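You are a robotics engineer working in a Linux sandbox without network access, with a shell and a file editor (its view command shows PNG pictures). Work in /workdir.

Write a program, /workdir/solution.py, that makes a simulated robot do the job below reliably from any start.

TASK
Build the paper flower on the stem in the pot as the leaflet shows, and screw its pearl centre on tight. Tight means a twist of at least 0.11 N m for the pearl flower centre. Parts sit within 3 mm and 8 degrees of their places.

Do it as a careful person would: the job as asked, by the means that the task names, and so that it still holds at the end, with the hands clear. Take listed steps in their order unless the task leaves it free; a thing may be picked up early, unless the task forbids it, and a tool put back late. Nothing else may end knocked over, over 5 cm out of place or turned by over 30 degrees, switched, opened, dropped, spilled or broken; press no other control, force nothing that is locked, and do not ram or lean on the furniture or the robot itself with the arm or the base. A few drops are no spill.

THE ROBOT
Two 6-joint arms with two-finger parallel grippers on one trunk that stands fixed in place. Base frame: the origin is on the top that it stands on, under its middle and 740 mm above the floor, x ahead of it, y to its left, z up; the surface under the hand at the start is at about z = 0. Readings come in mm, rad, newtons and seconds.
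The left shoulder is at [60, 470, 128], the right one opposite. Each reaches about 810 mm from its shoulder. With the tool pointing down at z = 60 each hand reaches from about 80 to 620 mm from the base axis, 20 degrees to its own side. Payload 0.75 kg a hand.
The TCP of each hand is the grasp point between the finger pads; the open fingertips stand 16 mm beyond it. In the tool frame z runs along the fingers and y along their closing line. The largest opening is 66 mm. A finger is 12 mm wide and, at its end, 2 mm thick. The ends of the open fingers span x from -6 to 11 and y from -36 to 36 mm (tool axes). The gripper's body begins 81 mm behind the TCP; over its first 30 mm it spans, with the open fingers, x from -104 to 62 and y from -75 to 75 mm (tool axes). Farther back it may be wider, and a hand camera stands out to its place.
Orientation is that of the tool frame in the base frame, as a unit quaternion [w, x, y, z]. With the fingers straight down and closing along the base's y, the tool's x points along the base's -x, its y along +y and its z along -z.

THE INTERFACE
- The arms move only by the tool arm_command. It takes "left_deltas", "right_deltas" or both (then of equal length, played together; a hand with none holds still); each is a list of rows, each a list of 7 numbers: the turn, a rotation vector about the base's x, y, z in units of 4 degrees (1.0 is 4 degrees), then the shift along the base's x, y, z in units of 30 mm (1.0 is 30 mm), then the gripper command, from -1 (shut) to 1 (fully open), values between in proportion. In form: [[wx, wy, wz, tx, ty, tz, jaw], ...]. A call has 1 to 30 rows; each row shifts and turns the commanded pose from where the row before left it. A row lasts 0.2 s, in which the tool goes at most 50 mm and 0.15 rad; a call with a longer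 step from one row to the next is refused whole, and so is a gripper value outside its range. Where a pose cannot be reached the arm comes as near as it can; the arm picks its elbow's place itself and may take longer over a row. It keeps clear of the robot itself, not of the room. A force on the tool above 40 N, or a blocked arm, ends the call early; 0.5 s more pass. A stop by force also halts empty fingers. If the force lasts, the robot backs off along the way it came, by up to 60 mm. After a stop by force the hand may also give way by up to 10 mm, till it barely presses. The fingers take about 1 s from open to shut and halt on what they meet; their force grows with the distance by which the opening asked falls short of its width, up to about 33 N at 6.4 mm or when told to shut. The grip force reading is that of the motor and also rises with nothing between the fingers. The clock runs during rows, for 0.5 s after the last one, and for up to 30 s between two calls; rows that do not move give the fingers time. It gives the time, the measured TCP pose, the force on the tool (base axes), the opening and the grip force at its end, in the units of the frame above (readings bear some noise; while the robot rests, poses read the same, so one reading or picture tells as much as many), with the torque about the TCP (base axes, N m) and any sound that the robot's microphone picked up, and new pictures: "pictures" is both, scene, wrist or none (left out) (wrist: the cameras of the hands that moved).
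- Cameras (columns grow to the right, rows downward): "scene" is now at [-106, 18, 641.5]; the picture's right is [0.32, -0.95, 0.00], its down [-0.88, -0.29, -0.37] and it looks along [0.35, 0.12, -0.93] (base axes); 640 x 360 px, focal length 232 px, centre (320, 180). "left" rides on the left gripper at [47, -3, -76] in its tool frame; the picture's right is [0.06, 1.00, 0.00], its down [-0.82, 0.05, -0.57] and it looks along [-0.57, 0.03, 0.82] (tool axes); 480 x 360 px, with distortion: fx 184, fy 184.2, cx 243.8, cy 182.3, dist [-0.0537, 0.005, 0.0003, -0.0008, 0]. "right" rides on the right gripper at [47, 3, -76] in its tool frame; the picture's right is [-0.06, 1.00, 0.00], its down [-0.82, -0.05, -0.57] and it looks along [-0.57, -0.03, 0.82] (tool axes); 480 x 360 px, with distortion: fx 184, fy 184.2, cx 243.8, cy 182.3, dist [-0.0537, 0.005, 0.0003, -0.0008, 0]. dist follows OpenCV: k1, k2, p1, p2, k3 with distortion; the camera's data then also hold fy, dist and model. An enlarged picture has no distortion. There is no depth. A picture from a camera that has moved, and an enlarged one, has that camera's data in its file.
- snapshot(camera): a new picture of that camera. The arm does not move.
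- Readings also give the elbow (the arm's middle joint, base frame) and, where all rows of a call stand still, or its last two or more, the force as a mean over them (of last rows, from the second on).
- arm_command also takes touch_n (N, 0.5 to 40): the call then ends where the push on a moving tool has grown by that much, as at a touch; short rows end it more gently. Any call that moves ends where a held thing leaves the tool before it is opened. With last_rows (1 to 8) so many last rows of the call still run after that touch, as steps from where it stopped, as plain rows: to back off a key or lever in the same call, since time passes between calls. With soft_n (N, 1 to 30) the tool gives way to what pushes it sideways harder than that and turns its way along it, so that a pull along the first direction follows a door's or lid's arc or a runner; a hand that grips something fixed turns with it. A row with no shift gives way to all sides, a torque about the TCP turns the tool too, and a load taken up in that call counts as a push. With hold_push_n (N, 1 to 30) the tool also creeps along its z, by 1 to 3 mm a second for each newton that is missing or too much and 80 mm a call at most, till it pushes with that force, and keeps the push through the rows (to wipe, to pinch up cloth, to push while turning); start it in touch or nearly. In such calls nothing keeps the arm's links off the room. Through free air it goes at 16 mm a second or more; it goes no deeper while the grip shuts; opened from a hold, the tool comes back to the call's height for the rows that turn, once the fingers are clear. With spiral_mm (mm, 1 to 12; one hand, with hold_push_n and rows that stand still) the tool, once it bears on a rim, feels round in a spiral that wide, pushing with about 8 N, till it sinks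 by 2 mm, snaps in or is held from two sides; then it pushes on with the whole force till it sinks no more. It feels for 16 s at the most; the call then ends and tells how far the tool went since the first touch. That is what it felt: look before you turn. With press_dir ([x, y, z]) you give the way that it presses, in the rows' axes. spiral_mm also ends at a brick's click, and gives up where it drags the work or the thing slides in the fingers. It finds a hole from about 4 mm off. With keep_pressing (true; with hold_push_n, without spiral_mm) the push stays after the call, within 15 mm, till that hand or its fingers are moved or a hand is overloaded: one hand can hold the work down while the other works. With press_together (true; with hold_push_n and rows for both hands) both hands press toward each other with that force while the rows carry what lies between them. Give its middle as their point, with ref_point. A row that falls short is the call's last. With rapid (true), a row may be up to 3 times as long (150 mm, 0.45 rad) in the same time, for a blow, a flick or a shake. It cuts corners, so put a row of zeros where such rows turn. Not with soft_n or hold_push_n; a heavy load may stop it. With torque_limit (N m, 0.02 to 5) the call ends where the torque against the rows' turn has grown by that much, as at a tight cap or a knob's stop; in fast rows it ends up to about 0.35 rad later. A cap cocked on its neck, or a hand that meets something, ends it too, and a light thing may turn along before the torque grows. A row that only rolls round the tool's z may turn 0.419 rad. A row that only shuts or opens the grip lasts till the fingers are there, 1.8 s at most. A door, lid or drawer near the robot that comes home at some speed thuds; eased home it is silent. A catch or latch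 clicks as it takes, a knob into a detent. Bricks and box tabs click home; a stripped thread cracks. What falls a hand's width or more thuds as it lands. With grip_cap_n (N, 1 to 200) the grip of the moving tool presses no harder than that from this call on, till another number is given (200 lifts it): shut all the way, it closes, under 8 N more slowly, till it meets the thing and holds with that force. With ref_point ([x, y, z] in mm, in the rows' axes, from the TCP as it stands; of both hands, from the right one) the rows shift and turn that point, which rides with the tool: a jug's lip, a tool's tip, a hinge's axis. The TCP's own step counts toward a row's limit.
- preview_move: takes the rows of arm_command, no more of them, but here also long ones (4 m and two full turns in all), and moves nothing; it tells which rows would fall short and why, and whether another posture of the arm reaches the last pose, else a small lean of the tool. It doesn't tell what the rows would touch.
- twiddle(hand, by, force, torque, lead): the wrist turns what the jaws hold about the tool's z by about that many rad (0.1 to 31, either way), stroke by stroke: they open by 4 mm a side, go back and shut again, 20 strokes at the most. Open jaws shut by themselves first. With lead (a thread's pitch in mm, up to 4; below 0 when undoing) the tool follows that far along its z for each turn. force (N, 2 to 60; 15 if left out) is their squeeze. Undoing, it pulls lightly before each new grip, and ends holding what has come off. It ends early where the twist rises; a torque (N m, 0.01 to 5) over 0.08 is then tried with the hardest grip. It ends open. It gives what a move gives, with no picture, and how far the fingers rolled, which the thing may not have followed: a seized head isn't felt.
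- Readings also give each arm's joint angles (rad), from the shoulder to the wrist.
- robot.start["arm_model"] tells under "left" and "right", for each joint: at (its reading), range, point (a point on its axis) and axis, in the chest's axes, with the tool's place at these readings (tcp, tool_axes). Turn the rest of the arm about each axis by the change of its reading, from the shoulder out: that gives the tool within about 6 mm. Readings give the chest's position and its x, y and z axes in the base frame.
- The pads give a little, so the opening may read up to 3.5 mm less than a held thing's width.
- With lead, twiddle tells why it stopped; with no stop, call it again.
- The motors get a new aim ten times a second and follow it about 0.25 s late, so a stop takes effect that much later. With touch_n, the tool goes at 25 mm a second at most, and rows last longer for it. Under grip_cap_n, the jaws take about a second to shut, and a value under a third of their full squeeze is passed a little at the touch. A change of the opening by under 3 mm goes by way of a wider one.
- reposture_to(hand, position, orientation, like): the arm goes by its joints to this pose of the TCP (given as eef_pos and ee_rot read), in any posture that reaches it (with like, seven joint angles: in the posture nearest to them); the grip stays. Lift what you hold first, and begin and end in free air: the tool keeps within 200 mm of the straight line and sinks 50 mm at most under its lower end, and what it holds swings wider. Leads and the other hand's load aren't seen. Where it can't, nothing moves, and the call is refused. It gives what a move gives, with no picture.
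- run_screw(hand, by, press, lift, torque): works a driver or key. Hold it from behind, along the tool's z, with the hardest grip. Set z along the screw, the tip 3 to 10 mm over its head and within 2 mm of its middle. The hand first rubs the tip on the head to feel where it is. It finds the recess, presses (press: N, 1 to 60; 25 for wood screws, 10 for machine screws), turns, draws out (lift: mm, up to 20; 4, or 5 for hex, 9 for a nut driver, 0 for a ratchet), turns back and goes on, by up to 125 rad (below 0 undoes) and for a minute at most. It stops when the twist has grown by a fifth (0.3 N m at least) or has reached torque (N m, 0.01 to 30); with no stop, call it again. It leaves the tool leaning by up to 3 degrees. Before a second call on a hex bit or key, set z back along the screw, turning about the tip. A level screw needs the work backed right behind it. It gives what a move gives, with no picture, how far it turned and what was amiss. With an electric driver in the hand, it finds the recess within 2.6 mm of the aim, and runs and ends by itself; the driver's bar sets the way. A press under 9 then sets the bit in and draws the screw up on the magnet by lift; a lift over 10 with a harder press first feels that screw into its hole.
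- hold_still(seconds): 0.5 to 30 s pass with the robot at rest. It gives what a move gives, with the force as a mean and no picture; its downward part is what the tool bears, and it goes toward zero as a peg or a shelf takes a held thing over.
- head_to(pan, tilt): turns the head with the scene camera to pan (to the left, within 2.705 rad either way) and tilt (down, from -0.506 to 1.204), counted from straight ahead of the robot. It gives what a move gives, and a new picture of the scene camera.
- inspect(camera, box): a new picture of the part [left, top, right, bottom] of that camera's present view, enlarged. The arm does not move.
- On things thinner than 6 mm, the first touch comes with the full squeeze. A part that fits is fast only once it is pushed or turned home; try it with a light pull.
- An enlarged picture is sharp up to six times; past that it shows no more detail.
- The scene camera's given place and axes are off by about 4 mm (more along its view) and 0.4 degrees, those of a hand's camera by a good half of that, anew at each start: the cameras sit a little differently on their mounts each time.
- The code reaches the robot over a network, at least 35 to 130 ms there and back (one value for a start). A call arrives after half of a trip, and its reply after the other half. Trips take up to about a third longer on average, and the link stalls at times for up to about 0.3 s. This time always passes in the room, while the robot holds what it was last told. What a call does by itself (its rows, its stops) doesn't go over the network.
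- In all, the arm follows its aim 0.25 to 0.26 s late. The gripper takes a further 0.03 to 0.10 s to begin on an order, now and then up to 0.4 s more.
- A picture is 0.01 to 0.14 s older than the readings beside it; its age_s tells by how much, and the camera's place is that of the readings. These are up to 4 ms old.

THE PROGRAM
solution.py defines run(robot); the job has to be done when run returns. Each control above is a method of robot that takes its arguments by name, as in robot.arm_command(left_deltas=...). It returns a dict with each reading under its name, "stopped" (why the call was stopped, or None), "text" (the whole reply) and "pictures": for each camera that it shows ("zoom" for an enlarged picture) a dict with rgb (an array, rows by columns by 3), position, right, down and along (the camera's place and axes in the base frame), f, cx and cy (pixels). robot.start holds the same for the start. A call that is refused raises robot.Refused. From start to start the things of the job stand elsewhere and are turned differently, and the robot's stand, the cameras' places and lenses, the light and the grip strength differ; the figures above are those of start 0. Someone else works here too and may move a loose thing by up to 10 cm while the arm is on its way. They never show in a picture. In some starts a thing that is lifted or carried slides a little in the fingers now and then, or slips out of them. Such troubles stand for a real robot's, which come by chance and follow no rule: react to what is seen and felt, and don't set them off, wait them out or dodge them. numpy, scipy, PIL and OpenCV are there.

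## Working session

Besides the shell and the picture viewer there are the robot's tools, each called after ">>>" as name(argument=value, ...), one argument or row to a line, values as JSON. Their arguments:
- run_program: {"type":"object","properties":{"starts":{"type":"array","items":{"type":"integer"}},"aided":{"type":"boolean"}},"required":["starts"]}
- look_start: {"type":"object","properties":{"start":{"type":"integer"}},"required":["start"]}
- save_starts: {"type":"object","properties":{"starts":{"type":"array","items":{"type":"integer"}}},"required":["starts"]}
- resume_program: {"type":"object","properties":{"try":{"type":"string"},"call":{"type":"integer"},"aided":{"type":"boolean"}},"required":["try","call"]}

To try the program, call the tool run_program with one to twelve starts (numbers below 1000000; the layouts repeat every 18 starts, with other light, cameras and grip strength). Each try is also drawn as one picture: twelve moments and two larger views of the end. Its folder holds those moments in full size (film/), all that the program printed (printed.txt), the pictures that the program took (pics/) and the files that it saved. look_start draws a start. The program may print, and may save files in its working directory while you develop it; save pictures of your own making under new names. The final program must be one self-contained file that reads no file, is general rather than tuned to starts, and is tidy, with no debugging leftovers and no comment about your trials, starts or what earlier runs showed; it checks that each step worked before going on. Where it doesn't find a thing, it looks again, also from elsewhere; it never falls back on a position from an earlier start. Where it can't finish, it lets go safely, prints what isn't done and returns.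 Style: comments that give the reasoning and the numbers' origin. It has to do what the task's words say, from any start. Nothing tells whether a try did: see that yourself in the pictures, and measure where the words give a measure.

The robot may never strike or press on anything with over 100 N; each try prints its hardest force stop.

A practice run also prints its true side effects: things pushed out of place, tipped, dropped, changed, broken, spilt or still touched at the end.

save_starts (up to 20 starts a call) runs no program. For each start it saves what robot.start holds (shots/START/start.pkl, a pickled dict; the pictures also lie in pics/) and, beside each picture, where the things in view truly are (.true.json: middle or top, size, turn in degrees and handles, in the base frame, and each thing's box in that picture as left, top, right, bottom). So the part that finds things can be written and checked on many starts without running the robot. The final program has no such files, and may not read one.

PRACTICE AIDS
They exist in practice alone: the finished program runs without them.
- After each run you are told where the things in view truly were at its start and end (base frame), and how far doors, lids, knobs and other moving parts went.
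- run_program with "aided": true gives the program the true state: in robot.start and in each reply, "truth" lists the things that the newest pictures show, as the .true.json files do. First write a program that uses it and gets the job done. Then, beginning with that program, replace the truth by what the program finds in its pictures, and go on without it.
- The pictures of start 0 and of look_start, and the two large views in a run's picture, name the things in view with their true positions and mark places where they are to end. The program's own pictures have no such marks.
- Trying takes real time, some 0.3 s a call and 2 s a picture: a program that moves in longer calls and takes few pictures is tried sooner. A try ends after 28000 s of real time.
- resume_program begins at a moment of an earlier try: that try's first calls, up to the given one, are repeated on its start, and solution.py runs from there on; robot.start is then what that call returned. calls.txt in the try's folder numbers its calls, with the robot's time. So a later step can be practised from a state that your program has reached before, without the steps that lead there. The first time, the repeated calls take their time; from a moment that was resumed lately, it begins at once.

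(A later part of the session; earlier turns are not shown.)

View /tmp/m.png

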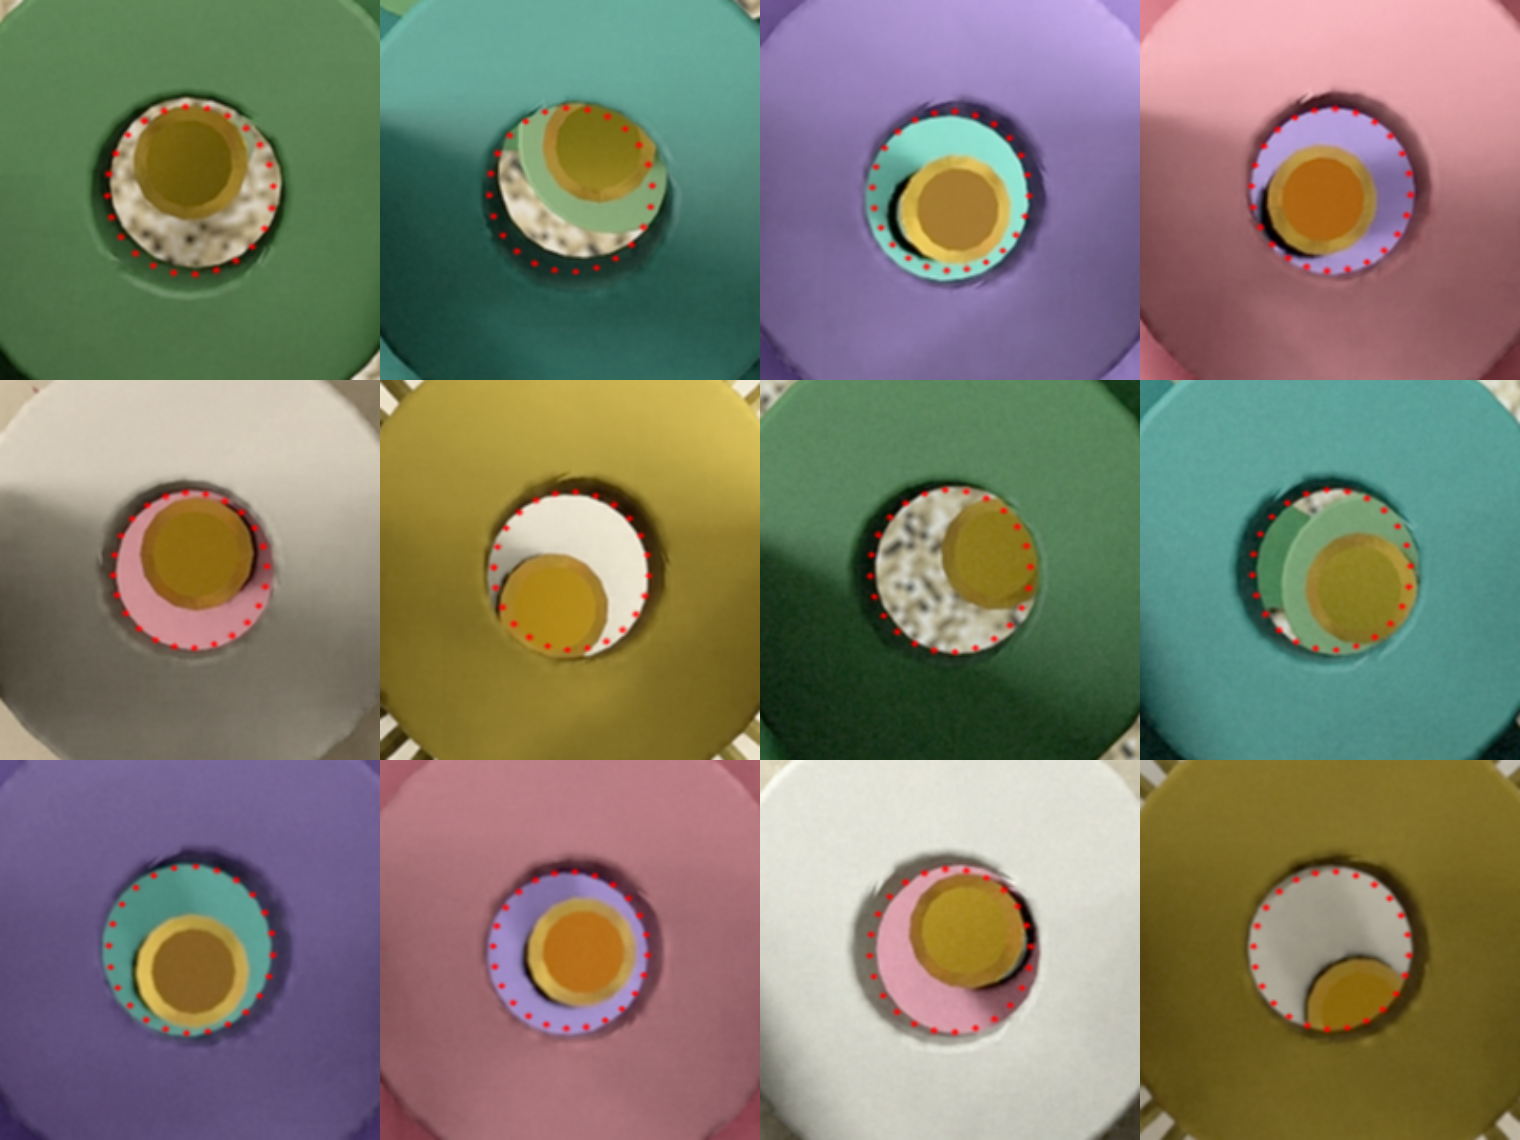

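```bash
cd /workdir && wc -l src/*.py && cat src/10_geom.py src/20_calib.py src/30_motion.py
```

```text
   151 src/10_geom.py
   317 src/20_calib.py
   363 src/30_motion.py
   322 src/40_shapes.py
    96 src/45_held.py
   257 src/50_survey.py
   315 src/60_job.py
   130 src/70_screw.py
   105 src/80_job.py
  2056 total
import itertools
from collections import namedtuple
from functools import cached_property

import cv2
import numpy as np
from scipy.interpolate import CubicSpline
from scipy.spatial.transform import Rotation

# ------------------------------------------------------------------------------------------------
# Geometry. Millimetres and radians; a pose is a 4 x 4 matrix, and most helpers take stacks of them.
# ------------------------------------------------------------------------------------------------

DEG = np.pi / 180
UP = np.array([0.0, 0.0, 1.0])
norm = np.linalg.norm


def unit(v):
    return v / (norm(v, axis=-1, keepdims=True) + 1e-12)


def wrap(angle, period=2 * np.pi):
    return (angle + period / 2) % period - period / 2


def turn(axis, angle):
    """Turn about the x, y or z axis (0, 1, 2)."""
    angle = np.asarray(angle, float)
    pose = np.zeros(angle.shape + (4, 4))
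    i, j = (axis + 1) % 3, (axis + 2) % 3
    pose[..., axis, axis] = pose[..., 3, 3] = 1
    pose[..., i, i] = pose[..., j, j] = np.cos(angle)
    pose[..., j, i] = np.sin(angle)
    pose[..., i, j] = -pose[..., j, i]
    return pose


def shift(x=0.0, y=0.0, z=0.0):
    offset = np.stack(np.broadcast_arrays(x, y, z), -1)
    pose = np.tile(np.eye(4), offset.shape[:-1] + (1, 1))
    pose[..., :3, 3] = offset
    return pose


def motion(six):
    """Pose from a rotation vector and a shift."""
    pose = np.eye(4)
    pose[:3, :3] = cv2.Rodrigues(np.array(six[:3], float))[0]
    pose[:3, 3] = six[3:]
    return pose


def rotvec(pose):
    return Rotation.from_matrix(pose[..., :3, :3]).as_rotvec()


def inverse(pose):
    return np.linalg.inv(pose)


def apply(pose, points):
    points = np.asarray(points, float)
    if points.ndim == 1:
        return pose[..., :3, :3] @ points + pose[..., :3, 3]
    return points @ np.swapaxes(pose[..., :3, :3], -1, -2) + pose[..., None, :3, 3]


def between(a, b, share):
    """The pose that share of the way from a to b, on a straight line."""
    pose = a @ motion([*rotvec(inverse(a) @ b) * share, 0, 0, 0])
    pose[:3, 3] += (b - a)[:3, 3] * share
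    return pose


def tilt_of(pose):
    return np.arccos(np.clip(pose[..., 2, 2], -1, 1))


def yaw_of(pose):
    """Turn about the vertical that is left when the pose is stood upright the shortest way."""
    return np.arctan2(pose[1, 0] - pose[0, 1], pose[0, 0] + pose[1, 1])


def circle(radius, z, count):
    angle = np.arange(count) * 2 * np.pi / count
    return np.c_[radius * np.cos(angle), radius * np.sin(angle), np.full(count, float(z))]


class Chain:
    """One arm as robot.start["arm_model"] gives it: a turret, two links and a ball wrist."""

    JOINTS = [0, 1, 3, 4, 5, 6]  # the third of the seven readings is a fixed dummy

    def __init__(self, start, hand):
        model = start["arm_model"][hand]
        points = np.array(model["point"])
        upper = points[3] - points[1]
        self.limits = np.array(model["range"])[self.JOINTS]
        self.sense = model["axis"][0][2]  # the arms mirror each other
        self.shoulder = points[1] + np.round(start["chest position"])
        self.upper, self.fore = norm(upper), norm(points[5] - points[3])
        self.hand = norm(model["tcp"] - points[5])
        self.crank = np.arctan2(np.cross(model["axis"][1], UP) @ upper, upper[2]) - model["at"][1]

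    def links(self, q):
        """Elbow point, wrist point and tool pose."""
        q = np.moveaxis(np.asarray(q, float), -1, 0)
        turret = turn(2, self.sense * q[0])
        elbow = self.shoulder + (turret @ turn(1, q[1] + self.crank))[..., :3, 2] * self.upper
        fore = turret @ turn(1, q[1] + q[2])
        wrist = elbow + fore[..., :3, 2] * self.fore
        tool = fore @ turn(2, self.sense * q[3]) @ turn(1, q[4]) @ turn(2, self.sense * q[5])
        tool[..., :3, 3] = wrist + tool[..., :3, 2] * self.hand
        return elbow, wrist, tool

    def corner(self, q):
        """The upper arm is cranked: its corner sticks out 60 mm behind the elbow."""
        pose = turn(2, self.sense * q[..., 0]) @ turn(1, q[..., 1])
        return self.shoulder + pose[..., :3, 2] * self.upper * np.cos(self.crank)

    def forward(self, q):
        return self.links(q)[2]

    def solve(self, tool):
        """Joint angles with the elbow up and the wrist bent forward. Out of reach, the elbow comes out straight."""
        reach = tool[..., :3, 3] - tool[..., :3, 2] * self.hand - self.shoulder
        heading = np.arctan2(reach[..., 1], reach[..., 0])
        cosine = ((reach ** 2).sum(-1) - self.upper ** 2 - self.fore ** 2) / (2 * self.upper * self.fore)
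        bend = np.arccos(np.clip(cosine, -1, 1))
        lean = (np.arctan2(norm(reach[..., :2], axis=-1), reach[..., 2])
                - np.arctan2(self.fore * np.sin(bend), self.upper + self.fore * np.cos(bend)))
        rest = turn(1, -lean - bend) @ turn(2, -heading) @ tool
        return np.stack([self.sense * heading, lean - self.crank, bend + self.crank,
                         self.sense * np.arctan2(rest[..., 1, 2], rest[..., 0, 2]), tilt_of(rest),
                         self.sense * np.arctan2(rest[..., 2, 1], -rest[..., 2, 0])], -1)

    def levers(self, q):
        """How far the weight hangs out beyond the shoulder and the elbow, in metres."""
        elbow, wrist, tool = self.links(q)
        out = turn(2, self.sense * np.asarray(q)[..., 0])[..., :3, 0]
        hand = (wrist + tool[..., :3, 3]) / 2
        fore = ((wrist + hand) / 2 - elbow) * out
        return np.stack([((elbow - self.shoulder) * out + 0.6 * fore).sum(-1), fore.sum(-1)], -1) / 1000

    def wrist_levers(self, q):
        """How fast the hand's direction sinks with the forearm's roll and with the wrist's bend."""
        q = np.moveaxis(np.asarray(q, float), -1, 0)
        pitch = q[1] + q[2]
        return np.stack([-np.sin(pitch) * np.sin(q[3]) * np.sin(q[4]),
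                         np.cos(pitch) * np.sin(q[4]) + np.sin(pitch) * np.cos(q[3]) * np.cos(q[4])], -1)


# ------------------------------------------------------------------------------------------------
# Pictures, and the calibration that turns the motors' readings into true poses
# ------------------------------------------------------------------------------------------------

HANDS = ("left", "right")
BOARD_SIZES = ((290, 300), (290, 260))  # the two work boards, along x and y
BOARD_TOP = 6.0
FINGERTIPS = np.array([0.0, 0.0, 16.0])  # in tool axes
ANY = "any"  # stands for a colour where all that is known is that it differs from its neighbour's
BOARD_BORDER = 5.5  # width of the wooden strip round each board


def read_pose(picture):
    pose = shift(*picture["position"])
    axes = np.array([picture["right"], picture["down"], picture["along"]]).T
    pose[:3, :3] = Rotation.from_matrix(axes).as_matrix()
    return pose


def read_joints(hand, reply):
    """These are less noisy than the reading of the tool's pose."""
    return np.array(reply[hand + "_joint angles"])[Chain.JOINTS]


def sample(image, pixels):
    """Bilinear samples of an image; zero outside it."""
    flat = np.nan_to_num(pixels.reshape(-1, 2), nan=-9).astype(np.float32)
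    rows = -(-len(flat) // 1024) + 1  # cv2.remap takes no very long rows
    values = cv2.remap(image, np.resize(flat, (rows, 1024, 2)), None, cv2.INTER_LINEAR)
    return values.reshape(rows * 1024, -1)[:len(flat)].reshape(pixels.shape[:-1] + image.shape[2:])


def blur(image, sigma):
    return cv2.GaussianBlur(image.astype(np.float32), (0, 0), sigma)


def disc(radius):
    return cv2.getStructuringElement(cv2.MORPH_ELLIPSE, (2 * int(radius) + 1,) * 2)


def robust_fit(misses, x, spread, rounds):
    """Gauss-Newton with Cauchy weights. misses(x) counts in standard deviations; x is expected
    within spread of zero. Gives the best x and its covariance."""
    for _ in range(rounds):
        miss = misses(x)
        slope = np.stack([misses(x + step) - miss for step in np.diag(spread * 1e-4)], 1) * 1e4
        weighted = slope.T / (1 + (miss / 2) ** 2)
        covariance = inverse(weighted @ slope + np.eye(len(x)))
        x = x - spread * (covariance @ (weighted @ miss + x / spread))
    return x, covariance * np.outer(spread, spread)


class View:
    """A picture with its lens. Its pose follows the calibration as that improves."""

    def __init__(self, picture, camera, calibration):
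        self.camera, self.calibration = camera, calibration
        self.rgb = np.asarray(picture["rgb"], np.float32)
        self.size = np.array(self.rgb.shape[1::-1])
        self.f = np.array([picture["f"], picture.get("fy", picture["f"])])
        self.centre = np.array([picture["cx"], picture["cy"]]) - 0.5  # pixel middles are whole numbers here
        self.dist = np.array(picture.get("dist", np.zeros(5)), float)
        self.read = read_pose(picture)
        self.layers = {}
        if camera in HANDS:
            self.q = calibration.chains[camera].solve(self.read @ inverse(calibration.mounts[camera]))
        self.pose = calibration.camera_poses([self])[0]

    @property
    def eye(self):
        return self.pose[:3, 3]

    def to_pixels(self, local):
        """Pixels of points given in the camera's own axes."""
        xy = np.clip(local[..., :2] / np.maximum(local[..., 2:], 1.0), -3, 3)
        if self.dist.any():
            k1, k2, p1, p2, _ = self.dist
            r2 = (xy ** 2).sum(-1, keepdims=True)
            xy = xy * (1 + k1 * r2 + k2 * r2 ** 2 + 2 * xy @ [[p2], [p1]]) + r2 * [p2, p1]
        return xy * self.f + self.centre

    def project(self, points, pose=None):
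        return self.to_pixels(apply(inverse(self.pose if pose is None else pose), points))

    def rays(self, pixels):
        xy = (np.asarray(pixels, float) - self.centre) / self.f
        xy = cv2.undistortPoints(xy.reshape(-1, 1, 2), np.eye(3), self.dist).reshape(xy.shape)
        return unit(xy @ self.pose[:3, :2].T + self.pose[:3, 2])

    def on_level(self, pixels, z):
        rays = self.rays(pixels)
        return self.eye + rays * (z - self.eye[2]) / np.minimum(rays[..., 2:], -1e-3)

    def scale(self, point):
        """Pixels per millimetre at that point."""
        return self.f[0] / max((point - self.eye) @ self.pose[:3, 2], 30.0)

    def inside(self, pixels, margin=0):
        return ((pixels >= margin) & (pixels <= self.size - 1 - margin)).all(-1)

    @cached_property
    def chroma(self):
        """Colour as a complex number: its angle is the hue, its size the saturation."""
        rgb = blur(self.rgb, 0.8)
        level = rgb.mean(2) + 12
        fading = np.minimum(130 / level, 1)[..., None]  # a cast shows less in the highlights
        red, green, blue = np.moveaxis(rgb / self.calibration.grey(self.camera) ** fading, -1, 0)
        return (red - (green + blue) / 2 + 0.866j * (green - blue)) / level

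    @cached_property
    def black(self):
        """Where the robot's own black parts may be."""
        return ((blur(self.rgb.max(2), 0.8) < 55) & (abs(self.chroma) < 0.25)).astype(np.float32)

    def layer(self, colour):
        """From 0 to 1, how much each pixel has of a colour (hue, saturation); for None, its brightness."""
        if colour not in self.layers:
            if colour == ANY:
                layer = blur(np.log(self.rgb + 25), 1.2)
            elif colour is None:
                layer = 1.5 * np.log(self.rgb.mean(2) + 20)
            else:
                along = self.chroma * np.exp(-1j * colour[0] * DEG) / colour[1]
                layer = np.clip(1.6 * (along.real - 1.5 * abs(along.imag)) - 0.45, 0, 1)
                if colour[1] <= 0.1:  # nearly white: the tint tells it in the shade, the brightness in the light
                    layer = 0.6 * layer + self.layer(None)
            self.layers[colour] = blur(layer, 0.9)
        return self.layers[colour]


class Calibration:
    """The hands truly stand some degrees off their readings. That is well described by a zero error
    of each joint, some sag under weight, the seat of each arm's foot and that of each camera. All are fitted
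    together to the wooden borders of the two boards, as seen by all three cameras."""

    # Expected size of: joint zeros, sag of shoulder and elbow per metre of lever, sag of the wrist,
    # the camera's turn and shift on its mount, the turn and shift of the arm's foot.
    ARM = np.r_[np.array([0.6, 0.5, 0.7, 3, 2.5, 3.5, 0.7, 0.8, 0.2]) * DEG,
                [0.25 * DEG] * 3, [2.5] * 3, [0.3 * DEG] * 3, [2.0] * 3]
    SCENE = np.r_[[0.4 * DEG] * 3, 4, 4, 6]
    BOARD = np.r_[2 * DEG, 12, 12]
    SPREAD = np.r_[ARM, ARM, SCENE, BOARD, BOARD]
    SLOTS = {"left": slice(0, 21), "right": slice(21, 42), "scene": slice(42, 48), "boards": slice(48, 54)}

    def __init__(self, start):
        self.chains = {hand: Chain(start, hand) for hand in HANDS}
        self.mounts = {hand: inverse(chain.forward(read_joints(hand, start))) @ read_pose(start["pictures"][hand])
                       for hand, chain in self.chains.items()}
        self.x = np.zeros(len(self.SPREAD))
        self.covariance = np.diag(self.SPREAD ** 2)
        self.boards = []
        self.sightings = []
        self.fingertips = {}  # the point midway between them, in each hand camera's axes
        self.greys = {camera: [] for camera in start["pictures"]}

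    def grey(self, camera):
        """This camera's colour cast, as it shows on the grey boards."""
        return np.median(self.greys[camera] or [np.ones(3)], 0).astype(np.float32)

    def joint_error(self, hand, q, x):
        arm, chain = x[self.SLOTS[hand]], self.chains[hand]
        error = np.zeros(np.shape(q)) + arm[:6]
        error[..., 1:3] += arm[6:8] * chain.levers(q)
        error[..., 3:5] += arm[8] * chain.wrist_levers(q)
        return error

    def foot(self, hand, x):
        place = self.chains[hand].shoulder[:2]
        return shift(*place) @ motion(x[self.SLOTS[hand]][15:]) @ shift(*-place)

    def true_tool(self, hand, q, x=None):
        x = self.x if x is None else x
        return self.foot(hand, x) @ self.chains[hand].forward(q + self.joint_error(hand, q, x))

    def joints_for(self, hand, tool):
        """The readings at which the tool truly has this pose."""
        q = self.chains[hand].solve(inverse(self.foot(hand, self.x)) @ tool)
        return q - self.joint_error(hand, q - self.x[self.SLOTS[hand]][:6], self.x)

    def mount(self, hand, x=None):
        x = self.x if x is None else x
        return self.mounts[hand] @ motion(x[self.SLOTS[hand]][9:15])

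    def camera_poses(self, views, x=None):
        """True poses of some views of one camera."""
        x = self.x if x is None else x
        camera = views[0].camera
        if camera == "scene":
            return np.array([view.read for view in views]) @ motion(x[self.SLOTS[camera]])
< truncated lines 354-558 >
... FULL_OPENING  # as last ordered
        self.held, self.hold = None, None  # the part in the fingers, and its pose in tool axes
        self.mishaps = []  # postures in which something has gone wrong
        self.note(robot.start)
        self.aim = self.q - np.mean(self.dead_band(self.q), 0)  # where the motors are taken to be aiming
        self.aim_weight = 2  # how many moves' worth of evidence there is for that
        room.arms[hand] = self

    def note(self, reply):
        self.q = read_joints(self.hand, reply)
        self.width = reply[self.hand + "_gripper_width"]
        self.roll_torque = -self.chain.forward(self.q)[:3, 2] @ reply[self.hand + "_wrist_torque"]  # of the last joint

    @property
    def tool(self):
        return self.calibration.true_tool(self.hand, self.q)

    @property
    def load(self):
        """Balls of what is held, in tool axes."""
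        return self.held.balls_at(self.hold) if self.held else NO_LOAD

    def joints_for(self, tool):
        return self.calibration.joints_for(self.hand, tool)

    def dead_band(self, q):
        """Reading minus aim of each joint after turning up, and after turning down (measured by
        stepping each to and fro). In between, friction holds the joint."""
        low = np.zeros(np.shape(q)) + [-3.3, -5.3, -5.4, -3.3, -2.7, -3.7]
        high = np.zeros(np.shape(q)) + [2.8, 14.1, 5.5, 3.3, 5.7, 3.7]
        low[..., 1:3] += [28, 7] * self.chain.levers(q)  # sag and friction grow with the load
        high[..., 1:3] += [85, 25] * self.chain.levers(q)
        return low / 1000, high / 1000

    def balls(self, q, opening, load=None):
        """Fingers, hand, forearm, upper arm and load as balls in the base frame."""
        fingers = (FINGER_BALLS + [0, opening / 2, 0, 0])[:, None] * [[1, 1, 1, 1], [1, -1, 1, 1]]
        local = np.concatenate([fingers.reshape(-1, 4), HAND_BALLS, self.load if load is None else load])
        elbow, wrist, _ = self.chain.links(q)
        links = [wrist + (elbow - wrist) * share for share in (0.15, 0.3, 0.5, 0.75, 1)] + [self.chain.corner(q)]
        centres = np.concatenate([np.stack(links, -2),
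                                  apply(self.calibration.true_tool(self.hand, q), local[:, :3])], -2)
        radii = np.broadcast_to(np.r_[36, 34, 30, 34, 42, 42, local[:, 3]], centres.shape[:-1])
        return np.concatenate([centres, radii[..., None]], -1)

    def reserve(self, q):
        """How far (rad) the posture is from a joint's end, a straight elbow or a straight wrist."""
        ends = np.minimum(q - self.chain.limits[:, 0], self.chain.limits[:, 1] - q).min(-1)
        return np.min([ends - 0.04, q[..., 2] - self.chain.crank - 0.3, q[..., 4] - 0.3], 0)

    def clearance(self, q, opening=None, load=None, ignore=(), floor=True):
        """Least distance (mm) of the arm from the room and from itself; far below 0 if out of reach.
        Without floor, the fingertips and the load may come down to the bench."""
        balls = self.balls(q, max(self.opening, self.width) if opening is None else opening, load)
        body = balls[..., 10:14 + len(HAND_BALLS), :]  # from the fingers' roots to the wrist
        low = balls if floor else body
        gap = np.minimum(self.room.gap(balls, (self.hand, *ignore)), (low[..., 2] - low[..., 3]).min(-1) - BOARD_TOP)
        for k in range(3):
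            apart = norm(body[..., :-3, :3] - balls[..., k:k + 1, :3], axis=-1) - body[..., :-3, 3]
            gap = np.minimum(gap, 3 * (apart.min(-1) - balls[..., k, 3]))  # known well, so it counts threefold
        return np.where(self.reserve(q) > 0, gap, -999)

    def follow(self, path, leave=()):
        """Play joint waypoints, one a row. A joint that is to turn is aimed at the edge of its dead band,
        any other at the middle, where it stays put. The joints listed in leave keep their aims."""
        held, sense, aims = self.q.copy(), np.zeros(6), [self.aim]
        for q in np.clip(path, *(self.chain.limits + [0.015, -0.015]).T):
            turning = (abs(q - held) > 0.001) | ((q - held) * sense > 0)
            sense = np.where(turning, np.sign(q - held), sense)
            held = np.where(turning, q, held)
            low, high = self.dead_band(held)
            aim = held - (low + high) / 2 + sense * (high - low) / 2
            aim[list(leave)] = self.aim[list(leave)]
            aims += list(self.spaced(aims[-1], aim, 48, 0.145))
        return self.play(aims[1:] + aims[-1:])  # the arm needs a row more to get there

    def rest(self):
        """Take the pull off all joints, so that the arm does not creep on."""
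        self.follow([self.q])

    def play(self, aims):
        """Send the motors through these aims. Tells why they were stopped on the way, if they were."""
        for first in range(0, len(aims), 30):
            part = np.array([self.aim, *aims[first:first + 30]])
            poses = self.chain.forward(part)
            rows = np.c_[rotvec(poses[1:] @ inverse(poses[:-1])) / (4 * DEG), np.diff(poses[:, :3, 3], axis=0) / 30,
                         np.full(len(part) - 1, 2 * self.opening / FULL_OPENING - 1)]
            reply = self.robot.arm_command(**{self.hand + "_deltas": rows.tolist()})
            self.note(reply)
            self.aim = part[-1]
            if reply["stopped"] or "as far as the arm can" in reply["text"]:
                self.lose_aim()
                return reply["stopped"] or "it cannot go that far"
        return None

    def lose_aim(self):
        """The robot has set the aim by itself, to where the arm was."""
        self.aim, self.aim_weight = self.q - np.clip(0, *self.dead_band(self.q)), 0.3

    def mend_aim(self, before):
        """After a free move, each joint that turned shows where the motors are really aiming. Stick-slip scatters
        that by 4 mrad, so it is averaged: over few moves where the arm is nearly straight, since there
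        a millimetre's drift of the aim is worth 10 mrad at the elbow."""
        low, high = self.dead_band(self.q)
        lag = self.q - self.aim
        expected = np.where(self.q - before > 0.003, low, np.where(self.q - before < -0.003, high, np.clip(lag, low, high)))
        memory = 3 if self.q[2] - self.chain.crank < 0.9 else 15
        self.aim_weight = min(self.aim_weight + 1, memory) if abs(lag - expected).max() < 0.05 else 1.3
        self.aim = self.aim + (lag - expected) / self.aim_weight

    def spaced(self, start, end, stride, angle):
        """Waypoints after start, so close that the tool moves by stride (mm) and angle at most."""
        poses = self.chain.forward(np.linspace(start, end, 9))
        need = max(norm(np.diff(poses[:, :3, 3], axis=0), axis=1).max() / stride,
                   norm(rotvec(poses[1:] @ inverse(poses[:-1])), axis=1).max() / angle, abs(end - start).max() / 8 / 0.15)
        return np.linspace(start, end, int(need * 8) + 2)[1:]

    def free_move(self, path):
        before = self.q if len(path) < 3 else path[-3]
        stop = self.follow(path)
        if stop:
            raise Setback(f"the {self.hand} arm was stopped: {stop}")
        self.mend_aim(before if len(path) < 3 else before + self.q - path[-1])

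    def line_to(self, tool, stride):
        start = self.tool
        count = int(max(norm((tool - start)[:3, 3]) / stride, norm(rotvec(tool @ inverse(start))) / 0.08)) + 1
        path = self.joints_for(np.array([between(start, tool, (k + 1) / count) for k in range(count)]))
        if self.reserve(path).min() < min(self.reserve(self.q), 0) - 0.12:
            raise Setback(f"the {self.hand} arm cannot reach that far")
        return path

    def glide(self, tool, stride=12.0):
        """Move the tool on a straight line."""
        self.free_move(self.line_to(tool, stride))
        self.rest()

    def rise(self, height):
        """Take the tool straight up to that height, or as far as it reaches and stays clear."""
        path = self.joints_for(shift(z=np.arange(0, max(height - self.tool[2, 3], 1), 12.0)) @ self.tool)
        gaps = self.clearance(path, ignore=[POT] if norm(self.tool[:2, 3] - self.room.stem) < 40 else [], floor=False)
        path = path[np.logical_and.accumulate(gaps >= min(gaps[0] - 4, 4))][1:]
        if len(path) and gaps[0] > -900:
            self.free_move(path)

    def rates(self, point, q):
        """How fast a point of the tool moves with each joint (mm per rad)."""
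        places = apply(self.calibration.true_tool(self.hand, q + np.eye(7, 6) * 1e-3), point)
        return (places[:6] - places[6]) * 1e3

    @property
    def strain(self):
        """How far each joint's aim lies beyond what friction accounts for: it presses on something."""
        low, high = self.dead_band(self.q)
        return self.aim - np.clip(self.aim, self.q - high, self.q - low)

    def nudge(self, point, step):
        """Move a point of the tool a little or, where it is held back, press that much harder. The shoulder
        lowers it. The two light wrist joints steer it: they stick least, and on their short lever a slip counts least."""
        turns = self.strain
        turns[[1, 3, 4]] += np.linalg.solve(self.rates(point, self.q)[[1, 3, 4]].T, step)
        turns[1] *= step[2] != 0
        self.follow([self.q + turns], leave=(0, 2, 5))

    def settle(self, point, target, tolerance):
        """Bring a point of the tool over the target."""
        for _ in range(8):
            miss = (target - apply(self.tool, point)) * [1, 1, 0]
            if norm(miss) < tolerance:
                break
            self.nudge(point, 0.8 * miss)

    def feed(self, point, target, force):
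        """Lower a point of the tool to the target in small steps, steering it back onto the plumb line each time:
        on a chamfer the soft wrist would swerve and jam. Gives up at about that force (N). Tells whether it got there."""
        stalls = 0
        for _ in range(40):
            miss = target - apply(self.tool, point)
            stalled = -self.strain[1] * STIFFNESS[1] / self.rates(point, self.q)[1, 2] > force
            stalls += stalled
            if miss[2] > -0.5 or stalls > 3:
                break
            self.nudge(point, np.r_[np.clip(miss[:2], -1.5, 1.5), -0.1 if stalled else max(miss[2], -2)])
        return miss[2] > -0.5

    def route(self, goal):
        """Corners of a clear way through joint space: direct, or by one or two postures in between."""
        ends = np.array([self.q, goal])
        margins = np.minimum(self.clearance(ends) - 2, 20)
        places = self.chain.forward(ends)[:, :3, 3]

        def clear(a, b):
            # 20 mm are kept, except next to an end that itself has less.
            path = np.linspace(a, b, 28, axis=-2)
            away = norm(self.chain.forward(path)[..., None, :3, 3] - places, axis=-1)
            return (self.clearance(path) > np.minimum((margins + away / 6).min(-1), 20)).all(-1)

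        def length(a, b):
            return norm((a - b) * [3, 3, 2, 1, 1, 0.7], axis=-1)

        if clear(*ends):
            return [goal]
        random = np.random.default_rng(0)
        vias = (self.q + (goal - self.q) * random.uniform(-0.1, 1.1, (1500, 6)) + random.uniform(0.1, 1, (1500, 1))
                * random.normal([0, -0.4, 0, 0, 0, 0], [0.3, 0.3, 0.4, 0.3, 0.4, 0.3], (1500, 6)))
        vias = vias[self.clearance(vias) > 20]
        vias = vias[np.argsort(length(self.q, vias) + length(vias, goal))]
        firsts, seconds = [], []
        for batch in np.array_split(vias, 30):
            there, back = clear(self.q, batch), clear(batch, goal)
            if (there & back).any():
                return [batch[there & back][0], goal]
            firsts, seconds = firsts + list(batch[there][:2]), seconds + list(batch[back][:2])
            if len(firsts) > 5 and len(seconds) > 5:
                pairs = np.array(list(itertools.product(firsts[-6:], seconds[-6:])))
                pairs = pairs[clear(pairs[:, 0], pairs[:, 1])]
                if len(pairs):
                    return [*pairs[0], goal]
        raise Setback(f"no clear way for the {self.hand} arm")

    def travel(self, goal):
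        """Go to a posture by a clear way."""
        for _ in range(3):
            corners = [self.q] + self.route(goal)
            path = np.concatenate([self.spaced(a, b, 35, 0.125) for a, b in zip(corners, corners[1:])])
            self.free_move(path)
            if abs(self.q - goal).max() < 0.03:
                return
        raise Setback(f"the {self.hand} arm does not get to its goal")

    def park(self):
        """Up and out to its own side, where the arm hides nothing from the head."""
        goal = self.chain.solve(shift(250, 480 * self.side, 300) @ turn(1, 165 * DEG))
        if abs(self.q - goal).max() > 0.1:
            self.travel(goal)

    def set_opening(self, opening):
        self.opening = opening
        rows = [[0.0] * 6 + [2 * opening / FULL_OPENING - 1]] * 2
        self.note(self.robot.arm_command(**{self.hand + "_deltas": rows}))

    def release(self):
        self.set_opening(2 * (self.held.radius + EASE))
        self.held = None

    @property
    def grips(self):
        return -4.5 < self.width - 2 * self.held.radius < 2.5  # the pads give by up to 3.5 mm

    def check_grip(self):
        if not self.grips:
            raise Setback(f"the {self.held.name} is not in the fingers")


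class Eyes:
    """Takes pictures."""

    def __init__(self, robot, calibration, room):
        self.robot, self.calibration, self.room = robot, calibration, room
        self.wide = {camera: View(picture, camera, calibration) for camera, picture in robot.start["pictures"].items()}

    def turn_head(self, pan, tilt):
        picture = self.robot.head_to(pan=pan, tilt=tilt)["pictures"]["scene"]
        self.wide["scene"] = View(picture, "scene", self.calibration)
        return self.wide["scene"]

    def snapshot(self, camera):
        self.wide[camera] = View(self.robot.snapshot(camera=camera)["pictures"][camera], camera, self.calibration)
        return self.wide[camera]

    def zoom(self, camera, points):
        """An enlarged picture that holds these points."""
        wide = self.wide[camera]
        if camera == "scene":
            pose = self.calibration.camera_poses([wide])[0]
        else:
            pose = self.room.arms[camera].tool @ self.calibration.mount(camera)
        pixels = np.clip(wide.project(points, pose), 0, wide.size)
        size = wide.size * np.clip((np.ptp(pixels, axis=0) / wide.size).max(), 1 / 6, 0.95)  # sharp up to six times
        corner = np.clip((pixels.min(0) + pixels.max(0) - size) / 2, 0, wide.size - size)
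        box = np.round(np.r_[corner, corner + size]).astype(int).tolist()
        return View(self.robot.inspect(camera=camera, box=box)["pictures"]["zoom"], camera, self.calibration)

    def zoom_on(self, camera, centre, radius):
        return self.zoom(camera, centre + np.r_[circle(radius, 0, 12), [UP * radius, -UP * radius]])
```

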